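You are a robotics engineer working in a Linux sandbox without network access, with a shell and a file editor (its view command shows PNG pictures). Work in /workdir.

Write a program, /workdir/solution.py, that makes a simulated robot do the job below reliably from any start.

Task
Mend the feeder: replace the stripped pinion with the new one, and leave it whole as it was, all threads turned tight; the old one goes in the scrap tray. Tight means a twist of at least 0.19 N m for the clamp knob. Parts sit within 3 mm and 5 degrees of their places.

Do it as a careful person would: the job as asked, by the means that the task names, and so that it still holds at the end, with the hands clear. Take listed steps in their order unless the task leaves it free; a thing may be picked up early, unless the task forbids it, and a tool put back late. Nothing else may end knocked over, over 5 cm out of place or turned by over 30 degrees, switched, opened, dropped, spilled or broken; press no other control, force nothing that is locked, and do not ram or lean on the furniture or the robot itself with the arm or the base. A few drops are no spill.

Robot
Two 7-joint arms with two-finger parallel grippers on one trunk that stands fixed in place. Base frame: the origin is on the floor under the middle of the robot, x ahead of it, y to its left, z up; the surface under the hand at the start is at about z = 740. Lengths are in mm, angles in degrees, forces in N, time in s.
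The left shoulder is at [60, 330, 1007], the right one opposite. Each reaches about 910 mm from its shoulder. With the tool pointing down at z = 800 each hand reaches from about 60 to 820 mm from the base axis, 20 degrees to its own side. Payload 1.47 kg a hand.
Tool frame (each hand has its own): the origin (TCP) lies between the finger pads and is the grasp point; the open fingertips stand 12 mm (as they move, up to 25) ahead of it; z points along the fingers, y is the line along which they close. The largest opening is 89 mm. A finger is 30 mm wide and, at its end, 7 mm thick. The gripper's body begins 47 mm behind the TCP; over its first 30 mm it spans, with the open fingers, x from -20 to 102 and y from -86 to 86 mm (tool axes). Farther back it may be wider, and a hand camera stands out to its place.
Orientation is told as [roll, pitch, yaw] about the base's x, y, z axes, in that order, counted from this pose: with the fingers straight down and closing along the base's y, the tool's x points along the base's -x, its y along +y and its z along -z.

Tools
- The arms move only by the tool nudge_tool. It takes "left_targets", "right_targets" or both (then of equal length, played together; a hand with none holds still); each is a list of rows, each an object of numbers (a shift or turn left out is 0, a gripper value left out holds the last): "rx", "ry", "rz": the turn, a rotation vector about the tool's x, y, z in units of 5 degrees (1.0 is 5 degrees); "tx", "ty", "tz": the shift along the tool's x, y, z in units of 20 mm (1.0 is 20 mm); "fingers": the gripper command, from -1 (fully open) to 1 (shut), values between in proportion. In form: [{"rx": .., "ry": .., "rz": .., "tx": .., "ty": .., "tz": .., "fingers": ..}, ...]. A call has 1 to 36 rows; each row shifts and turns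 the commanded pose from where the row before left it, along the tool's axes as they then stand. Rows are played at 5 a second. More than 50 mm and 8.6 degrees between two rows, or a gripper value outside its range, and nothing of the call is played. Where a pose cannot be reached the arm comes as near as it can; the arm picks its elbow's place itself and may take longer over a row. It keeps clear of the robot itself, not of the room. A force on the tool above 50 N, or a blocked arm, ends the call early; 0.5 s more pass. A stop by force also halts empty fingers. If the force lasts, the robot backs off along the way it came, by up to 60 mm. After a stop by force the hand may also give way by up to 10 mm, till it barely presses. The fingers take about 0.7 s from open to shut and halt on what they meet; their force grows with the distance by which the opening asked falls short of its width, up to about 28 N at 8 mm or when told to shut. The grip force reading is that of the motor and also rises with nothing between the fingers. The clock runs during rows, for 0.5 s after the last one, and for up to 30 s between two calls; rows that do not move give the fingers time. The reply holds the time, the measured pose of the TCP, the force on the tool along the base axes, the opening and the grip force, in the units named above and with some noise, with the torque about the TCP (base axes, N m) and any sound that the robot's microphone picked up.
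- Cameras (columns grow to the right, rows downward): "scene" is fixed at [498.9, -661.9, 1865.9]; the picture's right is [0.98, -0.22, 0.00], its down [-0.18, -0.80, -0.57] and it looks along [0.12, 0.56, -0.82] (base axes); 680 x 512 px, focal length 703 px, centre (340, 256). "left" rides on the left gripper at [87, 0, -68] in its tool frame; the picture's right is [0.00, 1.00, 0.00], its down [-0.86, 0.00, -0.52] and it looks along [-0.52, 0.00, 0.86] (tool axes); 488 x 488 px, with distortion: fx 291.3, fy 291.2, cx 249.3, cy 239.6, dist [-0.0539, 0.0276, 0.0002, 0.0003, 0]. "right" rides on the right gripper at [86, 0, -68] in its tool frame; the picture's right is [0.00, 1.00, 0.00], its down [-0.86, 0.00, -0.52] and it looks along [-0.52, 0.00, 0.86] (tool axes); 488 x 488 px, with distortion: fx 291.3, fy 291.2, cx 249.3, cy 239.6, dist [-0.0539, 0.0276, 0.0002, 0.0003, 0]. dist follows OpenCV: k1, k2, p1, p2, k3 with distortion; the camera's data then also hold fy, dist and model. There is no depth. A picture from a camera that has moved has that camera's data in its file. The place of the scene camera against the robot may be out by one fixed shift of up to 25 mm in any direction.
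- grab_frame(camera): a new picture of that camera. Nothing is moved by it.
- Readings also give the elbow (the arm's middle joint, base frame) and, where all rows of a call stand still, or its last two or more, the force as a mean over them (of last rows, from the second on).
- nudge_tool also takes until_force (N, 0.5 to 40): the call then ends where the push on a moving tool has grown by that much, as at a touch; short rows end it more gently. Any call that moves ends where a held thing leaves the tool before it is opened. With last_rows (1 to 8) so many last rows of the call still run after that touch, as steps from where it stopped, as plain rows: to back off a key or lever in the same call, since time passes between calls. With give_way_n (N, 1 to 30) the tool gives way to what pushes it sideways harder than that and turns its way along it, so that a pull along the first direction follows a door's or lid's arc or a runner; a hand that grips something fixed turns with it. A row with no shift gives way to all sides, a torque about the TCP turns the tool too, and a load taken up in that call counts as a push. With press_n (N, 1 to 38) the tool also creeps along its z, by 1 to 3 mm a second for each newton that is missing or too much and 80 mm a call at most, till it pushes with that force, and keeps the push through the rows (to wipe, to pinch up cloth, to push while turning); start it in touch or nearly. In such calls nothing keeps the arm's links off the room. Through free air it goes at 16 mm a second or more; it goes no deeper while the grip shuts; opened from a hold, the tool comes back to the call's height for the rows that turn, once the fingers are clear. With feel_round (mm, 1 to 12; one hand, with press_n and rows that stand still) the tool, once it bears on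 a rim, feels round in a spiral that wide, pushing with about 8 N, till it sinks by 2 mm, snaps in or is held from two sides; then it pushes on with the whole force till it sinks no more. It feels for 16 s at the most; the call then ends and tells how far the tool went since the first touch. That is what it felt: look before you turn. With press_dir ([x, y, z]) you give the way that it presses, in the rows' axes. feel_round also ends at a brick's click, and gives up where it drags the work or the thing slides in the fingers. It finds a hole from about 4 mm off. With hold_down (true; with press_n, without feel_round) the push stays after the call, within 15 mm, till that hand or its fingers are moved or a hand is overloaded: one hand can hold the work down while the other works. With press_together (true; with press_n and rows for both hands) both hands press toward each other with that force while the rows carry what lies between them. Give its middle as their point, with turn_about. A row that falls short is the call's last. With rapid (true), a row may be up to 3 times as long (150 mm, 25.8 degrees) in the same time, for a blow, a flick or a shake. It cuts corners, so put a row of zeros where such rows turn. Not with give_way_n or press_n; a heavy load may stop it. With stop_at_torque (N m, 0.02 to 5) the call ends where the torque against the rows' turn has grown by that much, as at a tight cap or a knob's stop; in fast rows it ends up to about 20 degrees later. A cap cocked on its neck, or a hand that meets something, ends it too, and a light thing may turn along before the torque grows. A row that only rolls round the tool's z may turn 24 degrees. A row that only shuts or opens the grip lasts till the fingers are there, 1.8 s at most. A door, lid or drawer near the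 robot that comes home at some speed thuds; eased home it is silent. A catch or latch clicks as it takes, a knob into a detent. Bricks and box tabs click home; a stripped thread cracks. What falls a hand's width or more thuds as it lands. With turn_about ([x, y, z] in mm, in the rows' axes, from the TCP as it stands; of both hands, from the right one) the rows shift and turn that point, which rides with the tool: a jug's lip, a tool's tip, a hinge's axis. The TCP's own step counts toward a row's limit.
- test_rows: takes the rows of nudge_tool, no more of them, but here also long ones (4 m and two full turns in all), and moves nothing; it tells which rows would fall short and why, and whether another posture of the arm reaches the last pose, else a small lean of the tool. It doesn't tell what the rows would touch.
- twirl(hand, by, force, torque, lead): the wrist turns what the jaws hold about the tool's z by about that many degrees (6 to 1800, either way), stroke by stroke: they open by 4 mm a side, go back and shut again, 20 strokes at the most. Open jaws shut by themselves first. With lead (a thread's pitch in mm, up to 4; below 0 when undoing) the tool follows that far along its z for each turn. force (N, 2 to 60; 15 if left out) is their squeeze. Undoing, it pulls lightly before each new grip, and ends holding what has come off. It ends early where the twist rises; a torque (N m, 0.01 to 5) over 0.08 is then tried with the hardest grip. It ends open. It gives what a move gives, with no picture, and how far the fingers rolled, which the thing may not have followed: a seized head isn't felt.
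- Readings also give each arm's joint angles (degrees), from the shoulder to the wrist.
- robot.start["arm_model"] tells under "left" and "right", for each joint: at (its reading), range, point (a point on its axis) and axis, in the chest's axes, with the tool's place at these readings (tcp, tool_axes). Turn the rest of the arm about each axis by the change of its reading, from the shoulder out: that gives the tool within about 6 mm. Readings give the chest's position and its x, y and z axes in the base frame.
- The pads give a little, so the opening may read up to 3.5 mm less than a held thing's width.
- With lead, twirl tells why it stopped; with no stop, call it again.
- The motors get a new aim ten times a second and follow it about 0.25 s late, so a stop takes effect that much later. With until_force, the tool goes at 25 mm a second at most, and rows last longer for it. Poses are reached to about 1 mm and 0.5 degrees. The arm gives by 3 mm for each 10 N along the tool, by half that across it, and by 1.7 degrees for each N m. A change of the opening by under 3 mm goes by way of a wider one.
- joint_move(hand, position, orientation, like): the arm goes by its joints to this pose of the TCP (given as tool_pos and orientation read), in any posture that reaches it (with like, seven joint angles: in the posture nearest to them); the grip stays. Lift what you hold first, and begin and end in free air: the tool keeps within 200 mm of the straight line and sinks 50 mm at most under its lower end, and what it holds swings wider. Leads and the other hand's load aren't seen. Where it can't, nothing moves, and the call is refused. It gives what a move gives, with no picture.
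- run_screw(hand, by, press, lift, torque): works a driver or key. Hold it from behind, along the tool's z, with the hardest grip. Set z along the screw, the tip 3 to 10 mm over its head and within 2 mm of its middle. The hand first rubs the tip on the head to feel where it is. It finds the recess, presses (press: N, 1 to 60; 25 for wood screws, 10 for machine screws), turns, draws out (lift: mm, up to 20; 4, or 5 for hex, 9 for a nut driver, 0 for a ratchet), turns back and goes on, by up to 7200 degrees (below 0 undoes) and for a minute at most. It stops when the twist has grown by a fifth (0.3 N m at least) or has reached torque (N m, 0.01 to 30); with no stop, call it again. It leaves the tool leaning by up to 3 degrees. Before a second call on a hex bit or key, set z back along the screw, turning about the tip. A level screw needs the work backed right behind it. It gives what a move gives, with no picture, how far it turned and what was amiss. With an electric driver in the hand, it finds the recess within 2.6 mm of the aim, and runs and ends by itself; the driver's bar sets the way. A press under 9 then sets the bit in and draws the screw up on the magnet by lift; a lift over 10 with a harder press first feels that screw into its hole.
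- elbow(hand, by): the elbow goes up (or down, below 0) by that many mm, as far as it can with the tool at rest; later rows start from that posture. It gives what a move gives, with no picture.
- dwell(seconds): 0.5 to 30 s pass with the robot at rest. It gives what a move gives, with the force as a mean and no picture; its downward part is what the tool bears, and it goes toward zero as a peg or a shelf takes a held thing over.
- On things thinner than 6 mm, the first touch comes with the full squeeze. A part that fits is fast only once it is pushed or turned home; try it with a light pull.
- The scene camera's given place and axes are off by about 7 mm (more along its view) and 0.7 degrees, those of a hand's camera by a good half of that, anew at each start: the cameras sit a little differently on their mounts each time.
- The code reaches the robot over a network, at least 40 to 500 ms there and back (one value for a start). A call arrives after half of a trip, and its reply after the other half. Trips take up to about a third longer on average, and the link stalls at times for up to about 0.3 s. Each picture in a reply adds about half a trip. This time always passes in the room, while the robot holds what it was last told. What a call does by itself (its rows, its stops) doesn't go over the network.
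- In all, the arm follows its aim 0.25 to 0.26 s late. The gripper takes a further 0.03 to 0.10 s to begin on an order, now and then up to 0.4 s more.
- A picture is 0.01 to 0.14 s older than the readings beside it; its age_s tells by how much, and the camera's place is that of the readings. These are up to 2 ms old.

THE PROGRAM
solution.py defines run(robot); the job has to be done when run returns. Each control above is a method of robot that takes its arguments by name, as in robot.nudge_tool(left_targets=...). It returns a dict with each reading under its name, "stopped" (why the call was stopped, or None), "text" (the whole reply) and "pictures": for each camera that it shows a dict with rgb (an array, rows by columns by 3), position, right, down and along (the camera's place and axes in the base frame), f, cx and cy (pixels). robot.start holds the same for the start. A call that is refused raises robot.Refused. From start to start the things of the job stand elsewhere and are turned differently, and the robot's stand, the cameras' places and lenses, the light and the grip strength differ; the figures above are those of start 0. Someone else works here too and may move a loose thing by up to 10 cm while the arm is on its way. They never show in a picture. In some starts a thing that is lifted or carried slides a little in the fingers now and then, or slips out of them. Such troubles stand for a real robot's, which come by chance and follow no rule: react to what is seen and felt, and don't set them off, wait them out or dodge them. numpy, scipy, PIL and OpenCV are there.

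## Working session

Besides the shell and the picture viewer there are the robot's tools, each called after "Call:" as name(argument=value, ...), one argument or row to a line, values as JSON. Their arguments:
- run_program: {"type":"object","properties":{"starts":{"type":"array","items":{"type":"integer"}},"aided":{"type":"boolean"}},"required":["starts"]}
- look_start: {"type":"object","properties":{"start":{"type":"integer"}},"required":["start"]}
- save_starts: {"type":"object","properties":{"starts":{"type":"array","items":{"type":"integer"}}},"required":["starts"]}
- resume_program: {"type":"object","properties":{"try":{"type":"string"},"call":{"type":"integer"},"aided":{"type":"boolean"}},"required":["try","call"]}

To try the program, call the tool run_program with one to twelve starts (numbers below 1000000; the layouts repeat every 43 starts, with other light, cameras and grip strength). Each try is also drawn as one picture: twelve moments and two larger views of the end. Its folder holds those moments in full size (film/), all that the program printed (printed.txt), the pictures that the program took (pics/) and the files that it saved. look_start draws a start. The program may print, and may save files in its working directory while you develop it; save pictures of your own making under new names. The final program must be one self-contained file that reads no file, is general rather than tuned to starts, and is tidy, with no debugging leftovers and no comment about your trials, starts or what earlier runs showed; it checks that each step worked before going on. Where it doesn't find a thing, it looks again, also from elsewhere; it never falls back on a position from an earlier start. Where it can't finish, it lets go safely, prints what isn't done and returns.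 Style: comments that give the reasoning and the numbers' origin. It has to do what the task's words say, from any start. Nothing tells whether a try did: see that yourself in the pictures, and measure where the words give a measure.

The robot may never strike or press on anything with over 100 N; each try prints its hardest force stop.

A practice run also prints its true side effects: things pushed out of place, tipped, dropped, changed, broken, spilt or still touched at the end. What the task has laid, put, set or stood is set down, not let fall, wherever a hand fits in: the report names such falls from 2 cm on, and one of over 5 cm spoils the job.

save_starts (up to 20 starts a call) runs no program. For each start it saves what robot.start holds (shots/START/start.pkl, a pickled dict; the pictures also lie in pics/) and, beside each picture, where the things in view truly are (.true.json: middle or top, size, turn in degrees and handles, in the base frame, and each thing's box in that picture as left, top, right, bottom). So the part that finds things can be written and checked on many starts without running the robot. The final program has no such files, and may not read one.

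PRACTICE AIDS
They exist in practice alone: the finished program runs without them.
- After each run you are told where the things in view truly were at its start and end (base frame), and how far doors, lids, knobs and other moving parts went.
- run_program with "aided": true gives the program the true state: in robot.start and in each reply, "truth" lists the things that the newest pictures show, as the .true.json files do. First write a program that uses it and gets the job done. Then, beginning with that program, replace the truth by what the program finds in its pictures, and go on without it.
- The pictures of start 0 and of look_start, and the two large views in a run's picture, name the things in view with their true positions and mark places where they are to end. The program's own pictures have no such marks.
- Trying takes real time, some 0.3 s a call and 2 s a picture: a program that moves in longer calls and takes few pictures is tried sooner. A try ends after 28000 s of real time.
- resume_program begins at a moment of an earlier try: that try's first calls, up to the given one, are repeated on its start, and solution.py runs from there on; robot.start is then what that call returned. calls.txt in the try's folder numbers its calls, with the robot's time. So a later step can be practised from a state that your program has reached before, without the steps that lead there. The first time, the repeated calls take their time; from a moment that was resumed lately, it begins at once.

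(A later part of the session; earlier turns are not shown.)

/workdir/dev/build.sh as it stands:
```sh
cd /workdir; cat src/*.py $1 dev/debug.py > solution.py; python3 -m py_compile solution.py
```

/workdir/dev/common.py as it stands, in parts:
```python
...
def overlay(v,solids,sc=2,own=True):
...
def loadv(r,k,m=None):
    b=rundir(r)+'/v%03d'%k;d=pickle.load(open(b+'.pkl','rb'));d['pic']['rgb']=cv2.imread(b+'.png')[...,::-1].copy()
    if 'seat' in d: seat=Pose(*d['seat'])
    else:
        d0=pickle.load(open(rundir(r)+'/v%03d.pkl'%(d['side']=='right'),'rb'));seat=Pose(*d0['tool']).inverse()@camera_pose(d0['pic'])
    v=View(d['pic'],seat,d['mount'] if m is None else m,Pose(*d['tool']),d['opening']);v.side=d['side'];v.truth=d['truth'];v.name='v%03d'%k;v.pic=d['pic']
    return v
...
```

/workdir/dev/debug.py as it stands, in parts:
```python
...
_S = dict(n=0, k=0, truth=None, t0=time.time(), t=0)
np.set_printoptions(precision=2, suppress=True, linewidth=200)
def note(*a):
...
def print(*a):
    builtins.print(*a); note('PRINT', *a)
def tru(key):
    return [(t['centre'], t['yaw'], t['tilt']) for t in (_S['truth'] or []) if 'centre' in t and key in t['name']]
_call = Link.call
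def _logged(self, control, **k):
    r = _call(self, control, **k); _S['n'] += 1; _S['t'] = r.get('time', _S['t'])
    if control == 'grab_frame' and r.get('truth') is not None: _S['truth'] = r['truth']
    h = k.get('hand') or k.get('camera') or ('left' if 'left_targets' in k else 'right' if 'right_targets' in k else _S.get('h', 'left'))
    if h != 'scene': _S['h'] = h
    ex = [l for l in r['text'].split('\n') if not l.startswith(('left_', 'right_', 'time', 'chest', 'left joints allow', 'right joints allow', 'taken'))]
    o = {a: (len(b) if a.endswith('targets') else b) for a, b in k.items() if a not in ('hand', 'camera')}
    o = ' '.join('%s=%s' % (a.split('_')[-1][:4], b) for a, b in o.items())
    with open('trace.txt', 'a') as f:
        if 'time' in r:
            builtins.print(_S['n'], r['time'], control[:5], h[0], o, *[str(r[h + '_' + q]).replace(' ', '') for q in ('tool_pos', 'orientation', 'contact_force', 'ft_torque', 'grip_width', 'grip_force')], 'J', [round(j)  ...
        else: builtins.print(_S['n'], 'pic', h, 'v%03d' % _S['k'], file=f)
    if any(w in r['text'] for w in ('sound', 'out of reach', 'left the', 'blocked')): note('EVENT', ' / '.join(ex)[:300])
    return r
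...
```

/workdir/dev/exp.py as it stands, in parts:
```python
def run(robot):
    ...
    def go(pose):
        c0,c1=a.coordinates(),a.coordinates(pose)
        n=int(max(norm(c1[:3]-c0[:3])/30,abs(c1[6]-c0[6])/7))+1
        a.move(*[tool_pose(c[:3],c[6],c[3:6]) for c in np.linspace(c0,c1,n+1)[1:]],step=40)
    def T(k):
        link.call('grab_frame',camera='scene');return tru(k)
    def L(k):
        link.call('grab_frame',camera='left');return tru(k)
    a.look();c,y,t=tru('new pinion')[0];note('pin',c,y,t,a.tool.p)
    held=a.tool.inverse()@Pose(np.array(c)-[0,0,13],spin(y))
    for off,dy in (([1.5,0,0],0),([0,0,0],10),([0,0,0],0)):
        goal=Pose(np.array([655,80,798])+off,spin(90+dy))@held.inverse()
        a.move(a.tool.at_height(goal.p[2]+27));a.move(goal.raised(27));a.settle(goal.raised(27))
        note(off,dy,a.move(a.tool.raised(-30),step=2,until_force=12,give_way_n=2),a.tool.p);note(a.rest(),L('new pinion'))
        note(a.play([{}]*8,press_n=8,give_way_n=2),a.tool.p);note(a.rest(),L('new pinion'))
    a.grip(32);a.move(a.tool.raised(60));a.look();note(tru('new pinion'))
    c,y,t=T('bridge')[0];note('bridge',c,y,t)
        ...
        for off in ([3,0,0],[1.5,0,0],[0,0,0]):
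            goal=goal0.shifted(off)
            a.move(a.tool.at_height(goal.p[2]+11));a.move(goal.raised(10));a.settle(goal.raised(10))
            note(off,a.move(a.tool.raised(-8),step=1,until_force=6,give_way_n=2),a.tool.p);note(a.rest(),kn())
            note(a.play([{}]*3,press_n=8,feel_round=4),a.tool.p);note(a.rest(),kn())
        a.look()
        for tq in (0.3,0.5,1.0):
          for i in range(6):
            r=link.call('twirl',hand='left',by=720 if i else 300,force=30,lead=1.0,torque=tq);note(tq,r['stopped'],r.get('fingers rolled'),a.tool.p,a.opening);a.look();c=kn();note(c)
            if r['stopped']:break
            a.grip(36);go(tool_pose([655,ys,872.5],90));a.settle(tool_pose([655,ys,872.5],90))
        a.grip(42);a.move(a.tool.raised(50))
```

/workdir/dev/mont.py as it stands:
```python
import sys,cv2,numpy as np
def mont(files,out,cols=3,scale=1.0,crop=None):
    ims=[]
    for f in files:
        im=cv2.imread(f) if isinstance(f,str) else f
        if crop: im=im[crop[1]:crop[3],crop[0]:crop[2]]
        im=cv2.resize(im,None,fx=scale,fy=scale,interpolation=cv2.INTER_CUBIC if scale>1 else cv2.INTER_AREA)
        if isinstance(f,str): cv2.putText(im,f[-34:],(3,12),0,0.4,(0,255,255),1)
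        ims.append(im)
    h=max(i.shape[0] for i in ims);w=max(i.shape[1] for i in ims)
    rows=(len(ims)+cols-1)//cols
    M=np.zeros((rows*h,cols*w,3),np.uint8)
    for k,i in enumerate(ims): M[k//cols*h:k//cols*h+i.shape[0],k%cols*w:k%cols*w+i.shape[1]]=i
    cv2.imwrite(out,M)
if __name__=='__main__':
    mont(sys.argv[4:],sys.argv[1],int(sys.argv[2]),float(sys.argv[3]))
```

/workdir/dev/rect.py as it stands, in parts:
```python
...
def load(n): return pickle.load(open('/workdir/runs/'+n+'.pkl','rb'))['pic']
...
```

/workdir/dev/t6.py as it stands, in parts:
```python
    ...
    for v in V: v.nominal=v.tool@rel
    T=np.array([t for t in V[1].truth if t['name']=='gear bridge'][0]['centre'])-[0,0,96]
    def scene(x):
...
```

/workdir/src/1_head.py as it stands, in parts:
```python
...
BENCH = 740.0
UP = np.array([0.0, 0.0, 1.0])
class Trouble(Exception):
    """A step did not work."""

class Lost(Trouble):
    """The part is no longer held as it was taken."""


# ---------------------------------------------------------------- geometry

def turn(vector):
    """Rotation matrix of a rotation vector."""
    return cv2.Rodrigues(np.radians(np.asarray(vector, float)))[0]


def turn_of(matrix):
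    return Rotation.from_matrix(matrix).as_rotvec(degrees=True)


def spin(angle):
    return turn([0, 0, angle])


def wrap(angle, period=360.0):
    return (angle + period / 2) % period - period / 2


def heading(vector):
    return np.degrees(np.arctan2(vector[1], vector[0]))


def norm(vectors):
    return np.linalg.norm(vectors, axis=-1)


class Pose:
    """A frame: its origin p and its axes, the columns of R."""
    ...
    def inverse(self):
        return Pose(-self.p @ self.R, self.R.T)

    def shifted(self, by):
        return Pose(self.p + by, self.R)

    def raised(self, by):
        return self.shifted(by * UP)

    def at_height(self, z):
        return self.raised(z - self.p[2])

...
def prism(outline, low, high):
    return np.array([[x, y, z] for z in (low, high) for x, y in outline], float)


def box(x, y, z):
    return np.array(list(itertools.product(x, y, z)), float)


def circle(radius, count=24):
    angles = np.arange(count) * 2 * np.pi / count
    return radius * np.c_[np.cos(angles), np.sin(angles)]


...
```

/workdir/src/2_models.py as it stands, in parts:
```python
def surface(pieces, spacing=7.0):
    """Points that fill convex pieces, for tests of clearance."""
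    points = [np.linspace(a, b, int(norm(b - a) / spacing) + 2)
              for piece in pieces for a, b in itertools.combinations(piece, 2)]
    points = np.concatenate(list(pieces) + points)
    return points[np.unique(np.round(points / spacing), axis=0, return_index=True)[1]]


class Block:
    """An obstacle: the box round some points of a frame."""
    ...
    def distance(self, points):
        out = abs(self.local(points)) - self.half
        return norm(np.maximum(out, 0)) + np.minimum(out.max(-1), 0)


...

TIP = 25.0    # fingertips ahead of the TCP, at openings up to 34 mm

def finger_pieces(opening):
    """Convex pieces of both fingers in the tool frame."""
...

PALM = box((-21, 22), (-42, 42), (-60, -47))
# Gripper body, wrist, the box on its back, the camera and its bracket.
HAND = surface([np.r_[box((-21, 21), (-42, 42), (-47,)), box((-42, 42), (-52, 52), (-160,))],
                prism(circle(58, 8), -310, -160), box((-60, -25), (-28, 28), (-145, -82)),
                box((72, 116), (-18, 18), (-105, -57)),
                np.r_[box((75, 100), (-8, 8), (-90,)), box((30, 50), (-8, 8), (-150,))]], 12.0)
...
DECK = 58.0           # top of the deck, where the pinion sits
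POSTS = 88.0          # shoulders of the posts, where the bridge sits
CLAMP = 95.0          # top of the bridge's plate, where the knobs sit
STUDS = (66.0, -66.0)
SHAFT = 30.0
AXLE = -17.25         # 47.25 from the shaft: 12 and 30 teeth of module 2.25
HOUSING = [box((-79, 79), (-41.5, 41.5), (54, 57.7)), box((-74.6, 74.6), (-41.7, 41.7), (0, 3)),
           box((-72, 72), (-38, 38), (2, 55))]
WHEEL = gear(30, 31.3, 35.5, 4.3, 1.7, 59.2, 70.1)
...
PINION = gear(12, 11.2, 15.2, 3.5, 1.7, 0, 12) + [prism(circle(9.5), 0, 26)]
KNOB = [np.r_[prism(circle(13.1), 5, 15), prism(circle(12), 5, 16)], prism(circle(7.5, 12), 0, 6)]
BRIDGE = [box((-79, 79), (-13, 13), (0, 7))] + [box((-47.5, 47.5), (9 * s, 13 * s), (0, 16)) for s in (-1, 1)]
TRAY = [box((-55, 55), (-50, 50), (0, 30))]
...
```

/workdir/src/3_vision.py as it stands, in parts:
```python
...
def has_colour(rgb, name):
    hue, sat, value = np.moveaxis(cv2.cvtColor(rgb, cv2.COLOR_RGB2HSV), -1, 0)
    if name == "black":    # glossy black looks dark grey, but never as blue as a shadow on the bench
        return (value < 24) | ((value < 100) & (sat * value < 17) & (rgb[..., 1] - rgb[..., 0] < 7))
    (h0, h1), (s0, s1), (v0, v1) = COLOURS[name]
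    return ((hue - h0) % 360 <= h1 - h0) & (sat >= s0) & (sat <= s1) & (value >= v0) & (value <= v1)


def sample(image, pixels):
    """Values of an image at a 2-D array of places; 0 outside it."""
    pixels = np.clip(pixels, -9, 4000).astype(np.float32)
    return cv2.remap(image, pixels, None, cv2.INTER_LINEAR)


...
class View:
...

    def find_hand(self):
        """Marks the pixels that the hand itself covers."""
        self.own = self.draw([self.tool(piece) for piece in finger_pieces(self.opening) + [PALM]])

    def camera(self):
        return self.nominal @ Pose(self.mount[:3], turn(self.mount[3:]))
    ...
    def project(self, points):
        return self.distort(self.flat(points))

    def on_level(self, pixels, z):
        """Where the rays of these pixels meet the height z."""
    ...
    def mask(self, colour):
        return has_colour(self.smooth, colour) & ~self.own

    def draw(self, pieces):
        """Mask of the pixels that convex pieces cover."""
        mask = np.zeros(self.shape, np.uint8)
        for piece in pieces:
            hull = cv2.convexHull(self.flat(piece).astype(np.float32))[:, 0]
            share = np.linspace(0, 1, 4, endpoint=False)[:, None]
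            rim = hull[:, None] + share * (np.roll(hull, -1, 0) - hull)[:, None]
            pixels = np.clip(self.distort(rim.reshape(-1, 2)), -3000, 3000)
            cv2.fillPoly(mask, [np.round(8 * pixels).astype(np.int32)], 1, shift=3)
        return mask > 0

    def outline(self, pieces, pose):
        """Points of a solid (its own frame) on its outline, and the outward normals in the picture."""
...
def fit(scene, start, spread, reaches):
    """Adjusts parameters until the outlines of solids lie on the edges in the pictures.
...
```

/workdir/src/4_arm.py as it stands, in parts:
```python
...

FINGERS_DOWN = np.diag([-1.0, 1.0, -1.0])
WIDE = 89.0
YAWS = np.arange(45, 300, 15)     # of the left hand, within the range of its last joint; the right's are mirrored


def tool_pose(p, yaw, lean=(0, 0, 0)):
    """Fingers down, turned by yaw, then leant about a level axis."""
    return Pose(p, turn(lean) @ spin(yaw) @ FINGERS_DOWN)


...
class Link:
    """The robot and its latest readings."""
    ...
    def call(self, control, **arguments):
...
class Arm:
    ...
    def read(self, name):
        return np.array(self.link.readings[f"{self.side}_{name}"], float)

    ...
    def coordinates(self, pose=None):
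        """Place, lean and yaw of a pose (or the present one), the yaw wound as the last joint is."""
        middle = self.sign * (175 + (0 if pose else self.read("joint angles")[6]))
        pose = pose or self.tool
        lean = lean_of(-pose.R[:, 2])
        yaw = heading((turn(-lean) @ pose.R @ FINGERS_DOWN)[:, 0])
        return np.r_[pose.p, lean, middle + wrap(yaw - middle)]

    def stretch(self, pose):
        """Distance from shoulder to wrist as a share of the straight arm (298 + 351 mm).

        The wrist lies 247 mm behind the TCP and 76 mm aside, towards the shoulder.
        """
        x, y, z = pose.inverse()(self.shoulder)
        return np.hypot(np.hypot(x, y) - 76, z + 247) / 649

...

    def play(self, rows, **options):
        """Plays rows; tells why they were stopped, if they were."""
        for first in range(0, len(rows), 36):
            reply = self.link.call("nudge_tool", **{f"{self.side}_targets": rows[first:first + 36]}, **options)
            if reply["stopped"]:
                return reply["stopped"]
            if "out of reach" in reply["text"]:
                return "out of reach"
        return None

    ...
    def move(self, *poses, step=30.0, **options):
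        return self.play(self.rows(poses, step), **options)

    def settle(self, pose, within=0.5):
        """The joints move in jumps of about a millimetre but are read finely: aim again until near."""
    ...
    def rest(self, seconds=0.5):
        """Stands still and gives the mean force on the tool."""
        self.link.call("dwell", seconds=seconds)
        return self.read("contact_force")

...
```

```bash
cd /workdir/dev && cat > t7.py <<'E'
from common import *
M=pickle.load(open('mounts.pkl','rb'))
ims=[cv2.imread('../runs/013_start0/v%03d.png'%k) for k in (4,5,6,10)]
for s,k in ((20,8),(9,8),(5,8),(5,10),(14,8),(14,10),(7,8),(30,8)):
    v=loadv((10,s),k,M[s,'right'])
    t=[t for t in v.truth if t['name']=='scrap tray' and 'centre' in t]
    sol=[(TRAY,Pose(np.array(t[0]['centre'])-[0,0,15],spin(t[0]['yaw'])))] if t else []
    ims.append(overlay(v,sol,1))
    print(s,[ (t['centre'],t['size'],t['yaw']) for t in v.truth if t['name']=='leaflet'])
mont(ims,'m1.png',4)
E
python3 t7.py
```

```text
20 [([815.0, -83.0, 873.0], [420.0, 193.0, 265.0], -106.0)]
9 [([881.0, -45.0, 873.0], [420.0, 193.0, 265.0], -88.0)]
5 [([932.0, 75.0, 873.0], [420.0, 193.0, 265.0], -90.0)]
5 [([932.0, 75.0, 873.0], [420.0, 193.0, 265.0], -90.0)]
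14 [([924.0, 7.0, 873.0], [420.0, 193.0, 265.0], -105.0)]
14 [([924.0, 7.0, 873.0], [420.0, 193.0, 265.0], -105.0)]
7 [([772.0, -118.0, 873.0], [420.0, 193.0, 265.0], -87.0)]
30 [([852.0, 25.0, 873.0], [420.0, 193.0, 265.0], -80.0)]
```

View /workdir/dev/m1.png

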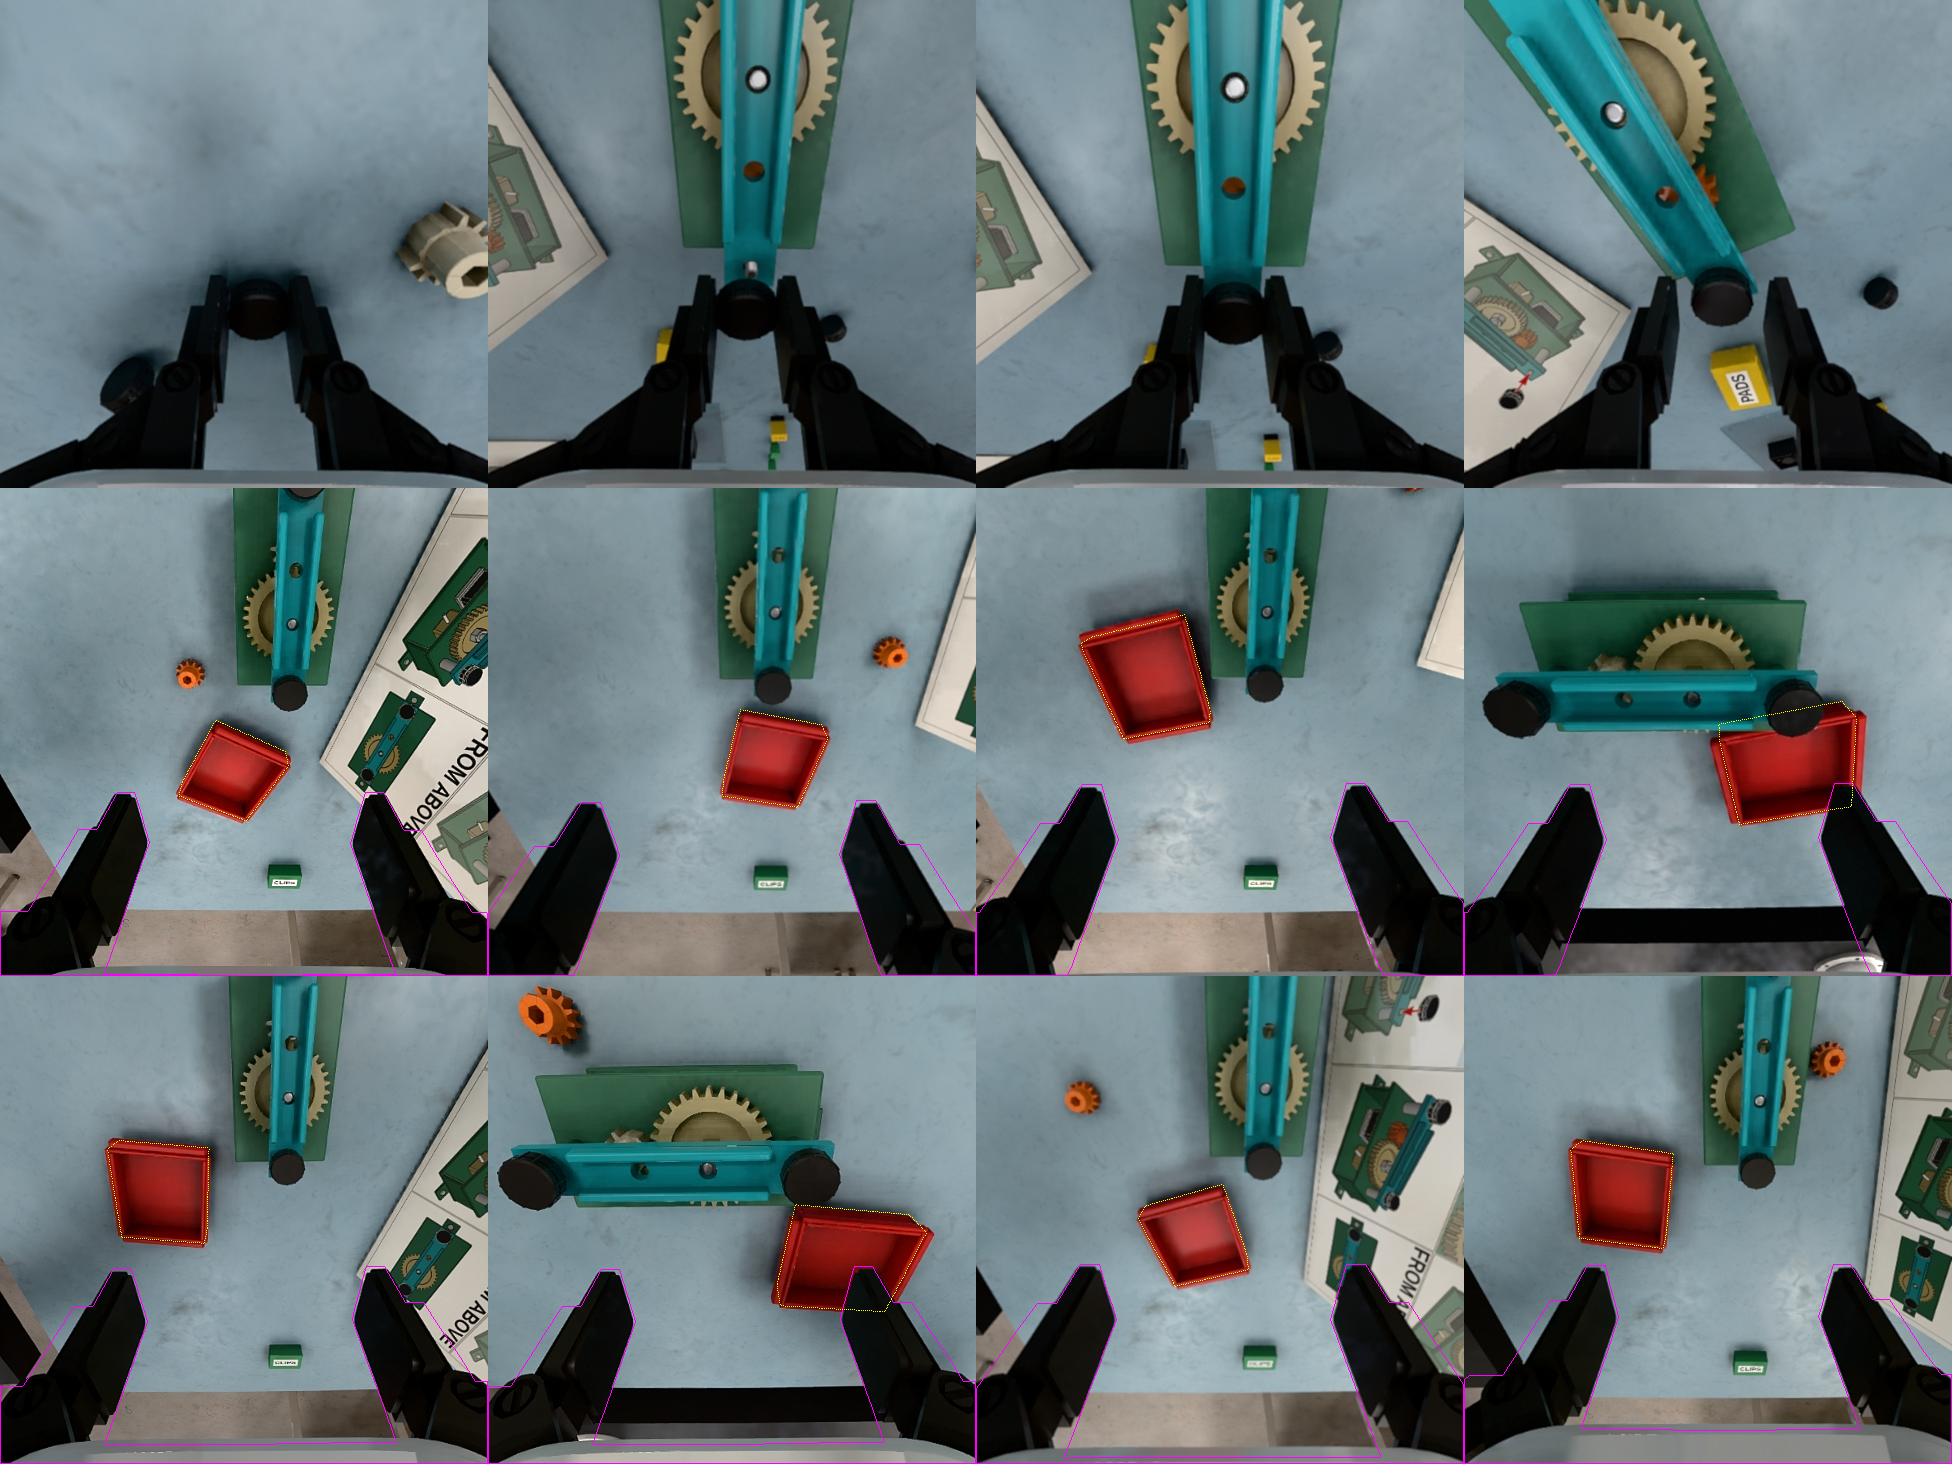

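```bash
cd /workdir && python3 - <<'E'
s=open('src/2_models.py').read()
s=s.replace("PALM = box((-21, 22), (-42, 42), (-60, -47))","PALM = box((-21, 27), (-50, 50), (-60, -47))")
i=s.index("TRAY = ")
s=s[:i]+'''TRAY = ([box((-55, 55), (-50, 50), (0, 4))]
        + [piece * [s, s, 1] for s in (-1, 1) for piece in (box((-55, 55), (46, 50), (0, 30)),
                                                           box((51, 55), (-50, 50), (0, 30)),
                                                           box((55, 64), (-46, 46), (21, 26)))])

# Boxes round all that is fixed on the feeder: housing, feet, wheel, axle, shaft, posts and studs.
FRAME = ([box((-79, 79), (-42, 42), (0, DECK)), box((-96, 96), (-14, 14), (0, 8))]
         + [box((-34, 34), (-13, 13), (DECK, 70)) @ spin(a).T + [AXLE, 0, 0] for a in range(0, 180, 45)]
         + [box((x - r, x + r), (-r, r), (DECK, top)) for x, r, top in
            [(AXLE, 5, 100), (SHAFT, 4, 82)] + [(x, *size) for x in STUDS for size in ((7, POSTS), (3, 102))]])

# A leaflet is a card 420 wide that leans back by about 28 degrees; its frame lies in the middle of its foot.
CARD = box((0, 150), (-215, 215), (-80, 310))
CARD_LEAN = Pose(R=turn([0, 28, 0]))


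class Part:
    """A loose thing: its model, and where it is thought to be.

    period: the turn about its axis after which it fits, and can be gripped, as before.
    rests:  the tilts in which it can lie on the bench.
    bands:  the heights between which it is gripped when it stands, and when it has fallen over.
    """

    def __init__(self, name, pieces, colour, period, rests=(0,), bands=None):
        self.name, self.pieces, self.colour = name, pieces, colour
        self.period, self.rests, self.bands = period, rests, bands
        self.corners = np.concatenate(pieces)
        self.points = surface(pieces)
        self.size = np.ptp(self.corners, axis=0)
        self.middle = self.size[2] / 2 * UP
        self.round = period < 180
        self.pose = None
        self.known = False      # False while pose is only the place where it was last seen

    def solid(self, pose=None):
        return [(pose or self.pose)(piece) for piece in self.pieces]

    def blocks(self):
        return [Block(self.pose, piece) for piece in ([self.corners] if self.round else self.pieces)]

    def bottom(self, pose=None):
        return (pose or self.pose)(self.corners)[:, 2].min()

    def resting(self, spot, axes, level=BENCH):
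        """The pose with these axes whose middle is over the spot and whose lowest point is on the level."""
        pose = Pose(spot - axes @ self.middle, axes)
        return pose.raised(level - self.bottom(pose))

    def alike(self, pose):
        return [pose @ Pose(R=spin(angle)) for angle in range(0, 360, self.period)]

    def grip_yaws(self):
        if not self.round:
            return self.pose.yaw + np.array([0, 180])
        if 8 < self.pose.tilt < 172:      # on its side: across the rim, or from end to end
            return heading(self.pose.R[:, 2]) + np.array([0, 180, 90, 270][:4 if 65 < self.pose.tilt < 115 else 2])
        return self.pose.yaw + np.arange(0, 360, self.period)

    def grip(self, yaw, pitch=0, aside=0):
        """The tool's pose for gripping it, and its width between the fingers.

        pitch leans the hand about the line of closing, camera up; aside shifts it along the pads.
        """
        standing = self.pose.tilt <= 8
        low, high = self.bands[0 if standing else 1]
        axes = spin(yaw) @ FINGERS_DOWN @ turn([0, pitch, 0])
        aim = self.pose((low + high) / 2 * UP)
        between = self.corners[self.corners[:, 2] >= low] if standing else self.corners
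        across = (self.pose(between) - aim) @ axes[:, 1]
        # The lower corner of a leaning finger must stay above the floor: first slide the pads, then raise them.
        room = aim[2] - self.bottom() - (low if standing else 2)
        sin, cos = np.sin(np.radians(pitch)), np.cos(np.radians(pitch))
        depth = (high - low) / 2
        if pitch:
            aside -= np.clip((15 * abs(sin) + depth * cos - room) / abs(sin), 0, 9) * np.sign(sin)
        dip = 15 * abs(sin) + aside * sin + depth * cos
        place = aim + axes @ [-aside, (across.min() + across.max()) / 2, depth - TIP]
        return Pose(place, axes).raised(max(0, dip - room)), np.ptp(across)


'''
s=s.replace("TIP = 25.0 ","FINGERS_DOWN = np.diag([-1.0, 1.0, -1.0])\nWIDE = 89.0\nTIP = 25.0 ")
open('src/2_models.py','w').write(s)

s=open('src/3_vision.py').read()
s=s.replace('''    def find_hand(self):
        """Marks the pixels that the hand itself covers."""
        self.own = self.draw([self.tool(piece) for piece in finger_pieces(self.opening) + [PALM]])
''','''    def find_hand(self):
        """Marks the pixels that the hand itself covers."""
        self.own = self.draw([self.tool(piece) for piece in finger_pieces(self.opening) + [PALM]])
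        self.masks = {}
''').replace('''        return has_colour(self.smooth, colour) & ~self.own
''','''        if colour not in self.masks:
            self.masks[colour] = has_colour(self.smooth, colour) & ~self.own
        return self.masks[colour]
''').replace('''    def draw(self, pieces):
        """Mask of the pixels that convex pieces cover."""''','''    def draw(self, pieces, margin=0):
        """Mask of the pixels that convex pieces cover, or come within a margin of."""''').replace('''        return mask > 0

    def outline''','''        return cv2.dilate(mask, np.ones((2 * margin + 1,) * 2)) > 0

    def outline''')
s+='''def refine(part, pose, views, spread, reaches=(8, 4, 2), axes=np.eye(3)):
    """Fits a part's pose.  spread: the shifts along the axes and turns about them that are likely; 0 holds one."""
    free = np.flatnonzero(spread)
    middle = pose(part.middle)

    def moved(values):
        change = np.zeros(6)
        change[free] = values
        turned = turn(axes @ change[3:]) @ pose.R
        return Pose(middle + axes @ change[:3] - turned @ part.middle, turned)

    values, shares = fit(lambda v: [(view, part.pieces, moved(v), part.colour) for view in views],
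                         np.zeros(len(free)), np.array(spread, float)[free], reaches)
    return moved(values), shares.mean()


def blobs(mask):
    """The connected patches of a mask, without specks and thin lines."""
    mask = cv2.morphologyEx(mask.astype(np.uint8), cv2.MORPH_OPEN, np.ones((3, 3)))
    count, labels, stats, _ = cv2.connectedComponentsWithStats(cv2.morphologyEx(mask, cv2.MORPH_CLOSE, np.ones((5, 5))))
    return [labels == k for k in range(1, count) if stats[k, cv2.CC_STAT_AREA] > 60]


def pixels_of(mask):
    return cv2.findNonZero(mask.astype(np.uint8))[:, 0] if mask.any() else np.zeros((1, 2))


def overlap(first, second):
    return np.count_nonzero(first & second) / max(np.count_nonzero(first | second), 1)


def triangulate(views, pixels):
    """The point nearest to the rays of one pixel in each view."""
    origins = np.array([view.camera().p for view in views])
    rays = np.array([view.on_level(pixel, BENCH) for view, pixel in zip(views, pixels)]) - origins
    across = np.eye(3) - rays[:, None] * rays[:, :, None] / norm(rays)[:, None, None] ** 2
    return np.linalg.lstsq(across.sum(0), np.einsum("nij,nj->i", across, origins), rcond=None)[0]


def recognise(part, views, patches):
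    """The pose in which a part makes these patches in two views, or None if it is something else."""
    centres = [pixels_of(patch).mean(0) for patch in patches]

    def shapes(pose):
        return [view.draw(part.solid(pose)) & ~view.own for view in views]

    def likeness(pose):
        return np.mean([overlap(shape, patch) for shape, patch in zip(shapes(pose), patches)])

    def centred(axes):
        middle = triangulate(views, centres)
        drawn = shapes(Pose(middle - axes @ part.middle, axes))
        middle = triangulate(views, [view.project(middle) + centre - pixels_of(shape).mean(0)
                                     for view, centre, shape in zip(views, centres, drawn)])
        return Pose(middle - axes @ part.middle, axes)

    guesses = []
    for tilt in part.rests:
        yaws = np.arange(0, 30, 6) if part.round and tilt % 180 == 0 else np.arange(0, 180, 10)
        for half in (0, 180)[:2 if tilt % 180 else 1]:
            guesses.append(max((centred(spin(yaw + half) @ turn([tilt, 0, 0])) for yaw in yaws), key=likeness))
    # On the bench its height and tilt are given, which tells top from bottom; elsewhere they are free.
    on_bench = [part.resting(g(part.middle), g.R) for g in guesses if abs(part.bottom(g) - BENCH) < 12]
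    for starts, spread, least in ((on_bench, (9, 9, 0, 0, 0, 15), 0.7), (guesses, (9, 9, 9, 9, 9, 15), 0.5)):
        fits = [refine(part, pose, views, spread, (12, 6, 3, 2)) for pose in starts]
        scores = [(share + likeness(pose)) / 2 for pose, share in fits]
        note("recognise", part.name, [(round(p.tilt), round(part.bottom(p), 1), round(s, 2), round(c, 2)) for (p, s), c in zip(fits, scores)])
        if scores and max(scores) > least:
            return fits[np.argmax(scores)][0]
    return None


def with_bore_aligned(pose, views):
    """The teeth repeat every 30 degrees, the hexagon every 60: turns a pinion's frame so that x meets a corner.

    On a circle between the bore's flats (4.2 mm) and corners (4.85 mm), the corners are the dark places.
    """
    ring = np.c_[circle(4.5, 72), np.full(72, 26.0)]
    wave = np.cos(6 * np.arctan2(ring[:, 1], ring[:, 0]))
    light = sum(np.log(sample(view.rgb, view.project(pose(ring))[None])[0].sum(1) + 1) @ wave for view in views)
    note("bore", round(light, 2))
    return pose @ Pose(R=spin(30 if light > 0 else 0))


'''
open('src/3_vision.py','w').write(s)

s=open('src/4_arm.py').read()
s=s.replace('''FINGERS_DOWN = np.diag([-1.0, 1.0, -1.0])
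WIDE = 89.0
YAWS = np.arange(45, 300, 15)     # of the left hand, within the range of its last joint; the right's are mirrored


''','')
i=s.index("    def stretch");j=s.index("    def play")
s=s[:i]+'''    def wrist(self, pose):
        """The wrist lies 247 mm behind the TCP and 76 mm aside, on the side that faces the shoulder or the bench."""
        aside = (self.shoulder - pose.p) * [1, 1, 0] @ pose.R
        return pose(np.r_[76 * aside[:2] / (norm(aside[:2]) + 1e-9), -247])

    def stretch(self, pose):
        """Distance from shoulder to wrist as a share of the straight arm (298 + 351 mm)."""
        return norm(self.wrist(pose) - self.shoulder) / 649

    def reaches(self, pose):
        """The range of yaw is what the last joint allows all over the bench."""
        return 0.4 < self.stretch(pose) < 0.975 and 38 <= self.sign * self.coordinates(pose)[6] <= 301

'''+s[j:]
s=s.replace('''            if reply["stopped"]:
''','''            if "left the tool" in (reply["stopped"] or ""):
                raise Trouble("a part slipped out of the fingers")
            if reply["stopped"]:
''')
open('src/4_arm.py','w').write(s)
s=open('src/1_head.py').read()
s=s.replace('''class Lost(Trouble):
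    """The part is no longer held as it was taken."""


''','')
open('src/1_head.py','w').write(s)
E
cat > src/5_bench.py <<'E'
# ---------------------------------------------------------------- getting about

CELL = 5.0
GRID = np.stack(np.meshgrid(np.arange(330, 1000, CELL), np.arange(-560, 560, CELL), [BENCH], indexing="ij"), -1)[:, :, 0]
CLUTTER = 30.0    # nothing loose on the bench is higher
MARGIN = 8.0      # kept to all obstacles on the way; a long move ends up to 4 mm off


class Workplace:
    """What is known of the bench, and the ways of moving over it and looking at it.

    One arm works at a time while the other waits aside.
    """

    def __init__(self, robot):
        self.link = Link(robot)
        self.arms = [Arm(self.link, side) for side in ("left", "right")]
        self.arm = self.arms[0]
        self.knobs = [Part("clamp knob", KNOB, "black", 30, (0, 42, 90, 180), ((6.5, 16), (5, 16))) for _ in STUDS]
        self.bridge = Part("gear bridge", BRIDGE, "teal", 180, (0, 90, 180), ((3, 16), (0, 16)))
        self.old, self.new = [Part(name, PINION, colour, 60, (0, 90, 112, 180), ((15, 26), (0, 12)))
                              for name, colour in (("stripped pinion", "beige"), ("new pinion", "orange"))]
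        self.tray = Part("scrap tray", TRAY, "red", 180)
        self.parts = self.knobs + [self.bridge, self.old, self.new, self.tray]
        self.held, self.in_hand = None, None        # the part in the fingers, and its pose in the tool frame
        self.feeder, self.card = None, None
        self.bare = np.zeros(GRID.shape[:2], bool)  # where the bench was empty when last seen

    def seat(self, x, z, yaw=0):
        return self.feeder @ Pose([x, 0, z], spin(yaw))

    # ---- obstacles

    def placed(self, but=None):
        return [part for part in self.parts if part.known and part not in (but, self.held)]

    def obstacles(self, but=None):
        return ([block for part in self.placed(but) for block in part.blocks()]
                + [Block(self.feeder, piece) for piece in FRAME if self.feeder]
                + ([Block(self.card, CARD)] if self.card else []))

    @staticmethod
    def clearance(arm, pose, points, blocks):
        """The least distance to the blocks from the hand and from further points of the tool frame."""
        body, wrist = pose(HAND), arm.wrist(pose)
        points = np.r_[body, pose(points)]
        gaps = [min(block.distance(points).min(), block.distance(wrist) - 60) for block in blocks]
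        return min(gaps + [min(body[:, 2].min(), wrist[2] - 60) - BENCH - 15])

    def travel(self, goal):
        """Goes to a pose, rising over what is in the way.  A part is carried low, where a fall does no harm."""
        arm, blocks = self.arm, self.obstacles()
        start, end = arm.coordinates(), arm.coordinates(goal)
        line = np.linspace(start, end, int(max(norm((end - start)[:2]) / 20, norm((end - start)[3:]) / 7.5)) + 2)
        points = surface(finger_pieces(arm.opening))
        if self.held:
            points = np.r_[points, self.in_hand(self.held.points)]
            line[1:-1, 2] = min(start[2], end[2])
        path = []
        for values in line:
            pose = tool_pose(values[:3], values[6], values[3:6])
            pose = pose.raised(max(0, BENCH + CLUTTER + MARGIN - pose(points)[:, 2].min()))
            while (gap := self.clearance(arm, pose, points, blocks)) < MARGIN:
                pose = pose.raised(max(MARGIN - gap, 4))
            path.append(pose)
        heights = [pose.p[2] for pose in path]
        path = [pose.at_height(max(heights[max(k - 1, 0):k + 2])) for k, pose in enumerate(path)]
        stop = arm.move(*path, goal)
        if stop == "out of reach":      # it went round the edge of its reach, which leads away from the obstacles
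            stop = arm.move(goal, until_force=8)
        if stop:
            raise Trouble(f"the {arm.side} arm was stopped: {stop}")

    def park(self):
        self.travel(tool_pose([320, 400 * self.arm.sign, 1030], 90 * self.arm.sign))

    def use(self, arm):
        if arm is not self.arm:
            self.park()
            self.arm = arm

    # ---- looking

    def on_grid(self, view, mask):
        """Which cells of the bench a view shows, and a mask's value at each."""
        hidden = view.draw([self.feeder(box((-82, 82), (-44, 44), (0, 112)))]
                           + (self.held.solid(view.tool @ self.in_hand) if self.held else []), margin=10)
        hidden |= cv2.dilate(view.own.astype(np.uint8), np.ones((15, 15))) > 0
        pixels = view.project(GRID)
        shown = (sample(np.float32(~hidden), pixels) > 0.99) & (norm(GRID - view.camera().p) < 520)
        return shown, sample(np.float32(mask), pixels) > 0.5

    def note_bench(self, view):
        shown, bare = self.on_grid(view, cv2.medianBlur(view.mask("bench").astype(np.uint8), 7))
        self.bare[shown] = bare[shown]

    def look(self):
        view = self.arm.look()
        self.note_bench(view)
        return view

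    def look_at(self, point, distance, unlike=None):
        """Takes a picture of a point, if wanted from another side than an earlier one.  None if there is no way."""
        blocks, options = self.obstacles(), []
        for arm, yaw, pitch, farther, ahead in itertools.product(
                self.arms, range(45, 300, 30), (0, 20, 40), (0, 50, 100), (0.42, 0.1)):
            # The point is to lie in the part of the picture that the fingers leave free.
            axes = spin(yaw * arm.sign) @ FINGERS_DOWN @ turn([0, pitch, 0])
            sight = axes @ [-np.sin(ahead), 0, np.cos(ahead)]
            pose = Pose(point - (distance + farther) * sight - axes @ [87, 0, -68], axes)
            if unlike and sight @ (point - unlike.camera().p) > 0.8 * norm(point - unlike.camera().p):
                continue
            if arm.reaches(pose):
                effort = abs(arm.coordinates(pose)[6] - arm.coordinates()[6]) / 3 + 120 * (arm is not self.arm)
                ray = point - np.outer(np.arange(25, distance, 10), sight)
                covered = max(0, 18 - min([18] + [block.distance(ray).min() for block in blocks]))
                options.append((effort + 2 * pitch + farther - 30 * ahead + 15 * covered, arm, pose))
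        fingers = surface(finger_pieces(WIDE))
        for _, arm, pose in sorted(options, key=lambda option: option[0]):
            if (pose(fingers)[:, 2].min() > BENCH + CLUTTER + MARGIN
                    and self.clearance(arm, pose, fingers, blocks) > CLUTTER + MARGIN):
                self.use(arm)
                self.travel(pose)
                if arm.opening < WIDE - 5:
                    arm.grip(WIDE)
                return self.look() if self.feeder else arm.look()
        return None

    # ---- the feeder, the cameras and the leaflet

    def whole_feeder(self, pose, wheel_yaw=6):
        """The solids of the whole feeder, lowest first, with their colours."""
        return ([(HOUSING, pose, "green"), (WHEEL, pose @ Pose([AXLE, 0, 0], spin(wheel_yaw)), "brass"),
                 (BRIDGE, pose.raised(POSTS), "teal")]
                + [(KNOB[:1], pose @ Pose([x, 0, CLAMP]), "black") for x in STUDS])

    def spot_feeder(self, view):
        """Tries the feeder's model on each teal patch; the drawings on the leaflet don't match it in size."""
        best = (0.0, None)
        for patch in blobs(view.mask("teal")):
            points = view.on_level(pixels_of(patch), BENCH + CLAMP + 3)
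            centre, (length, width), angle = cv2.minAreaRect(points[:, :2].astype(np.float32))
            for yaw, slide in itertools.product(angle + 90 * (width > length) + np.array([0, 180]), (-14, -7, 0, 7, 14)):
                pose = Pose([*centre, BENCH], spin(yaw)) @ Pose([slide, 0, 0])
                covered, shares = view.own, []
                for pieces, place, colour in self.whole_feeder(pose)[::-1]:
                    shape = view.draw([place(piece) for piece in pieces[:3]]) & ~covered
                    shares.append(np.count_nonzero(shape & view.mask(colour)) / (np.count_nonzero(shape) + 20))
                    covered = covered | shape
                if np.mean(shares) > best[0]:
                    best = (np.mean(shares), pose)
        note("spot", view.name, round(best[0], 2), best[1] and (best[1].p, round(best[1].yaw)))
        return best

    def find_feeder(self):
        views = [arm.look() for arm in self.arms]
        for self.arm in self.arms[::-1]:
            self.park()
        score, pose = max(map(self.spot_feeder, views), key=lambda found: found[0])
        for x, y in itertools.product((600, 450), (0, 150, -150)):
            if score < 0.5 and (view := self.look_at(np.array([x, y, BENCH]), 360)):
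                score, pose = self.spot_feeder(view)
        if score < 0.5:
            raise Trouble("the feeder was not found")
        self.feeder = pose

    def calibrate(self, views):
        """Fits the feeder's pose and the errors of the cameras' mounts together.

        An error of a mount turns with the hand and the feeder doesn't, so views at several yaws tell them apart.
        """
        def scene(values):
            self.arms[0].mount[:], self.arms[1].mount[:] = values[5:11], values[11:]
            self.feeder = Pose(values[:3], spin(values[3]))
            return [(view, *solid) for view in views for solid in self.whole_feeder(self.feeder, values[4])
                    if solid[0] is not BRIDGE]

        start = np.r_[self.feeder.p[:2], BENCH, self.feeder.yaw, 6, self.arms[0].mount, self.arms[1].mount]
        values, shares = fit(scene, start, [20, 20, 1, 5, 5] + 2 * [5, 5, 5, 1, 1, 1], (24, 16, 8, 4, 2, 2))
        scene(values)
        note("calibrate", values, shares.reshape(-1, 4).mean(0))
        for view in views:
            view.find_hand()
        if shares.mean() < 0.35:
            raise Trouble("the feeder does not match its model")

    def find_card(self, views):
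        """The leaflet's foot is the straight line, 420 mm long, with bare bench before it and paper behind it."""
        bare, paper = [np.any([np.logical_and(*self.on_grid(view, view.mask(colour))) for view in views], axis=0)
                       for colour in ("bench", "paper")]
        paper &= ~bare
        offsets = np.stack(np.meshgrid(*2 * [CELL * np.arange(-48, 49)], indexing="ij"), -1)
        best = 100      # cells: a stretch of about 80 mm
        for yaw in np.arange(-60, 60, 1.5):
            depth, along = np.moveaxis(offsets @ spin(yaw)[:2, :2], -1, 0)
            behind = (depth >= 0) & (depth < 30) & (abs(along) < 210)
            around = (depth > -30) & (depth < 10) & (abs(along) < 235) & ~behind
            score = (cv2.filter2D(np.float32(paper), -1, np.float32(behind) - 2 * around, borderType=cv2.BORDER_CONSTANT)
                     - cv2.filter2D(np.float32(bare), -1, np.float32(behind), borderType=cv2.BORDER_CONSTANT))
            if score.max() > best:
                best = score.max()
                self.card = Pose(GRID.reshape(-1, 3)[score.argmax()], spin(yaw)) @ CARD_LEAN
        note("card", best, self.card and (self.card.p, round(self.card.yaw)))

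    def survey(self):
        self.find_feeder()
        views = []
        for arm in self.arms:
            self.use(arm)
            for x, y, z, yaw, lean in ((-30, 70, 240, 90, 0), (0, 25, 160, 90, 0), (-25, 25, 160, 180, 0),
                                       (0, 10, 175, 270, 0), (-20, 20, 160, 135, 25), (-10, 30, 160, 45, 0)):
                outward = (self.feeder.p - arm.shoulder) * [1, 1, 0]
                outward /= norm(outward)
                pose = tool_pose(self.feeder.p + [x, y * arm.sign, z], yaw * arm.sign, lean * np.cross(outward, UP))
                while arm.stretch(pose) > 0.965:
                    pose = pose.shifted(-5 * outward)
                self.travel(pose)
                views.append(arm.look())
                if len(views) == 1:      # the first view is from safely high above
                    self.feeder = self.spot_feeder(views[0])[1] or self.feeder
                    self.find_card(views)
            self.calibrate(views)
            self.find_card(views)
        for view in views:
            self.note_bench(view)
        seats = [self.seat(x, CLAMP) for x in STUDS] + [self.seat(0, POSTS), self.seat(SHAFT, DECK, 30)]
        for part, seat in zip(self.knobs + [self.bridge, self.old], seats):
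            part.pose, part.known = seat, True
        for part in (self.tray, self.new):
            self.find(part, views)

    # ---- loose parts

    def sightings(self, part, view, near):
        """Patches of the part's colour and about its size, each with its place, the nearest first."""
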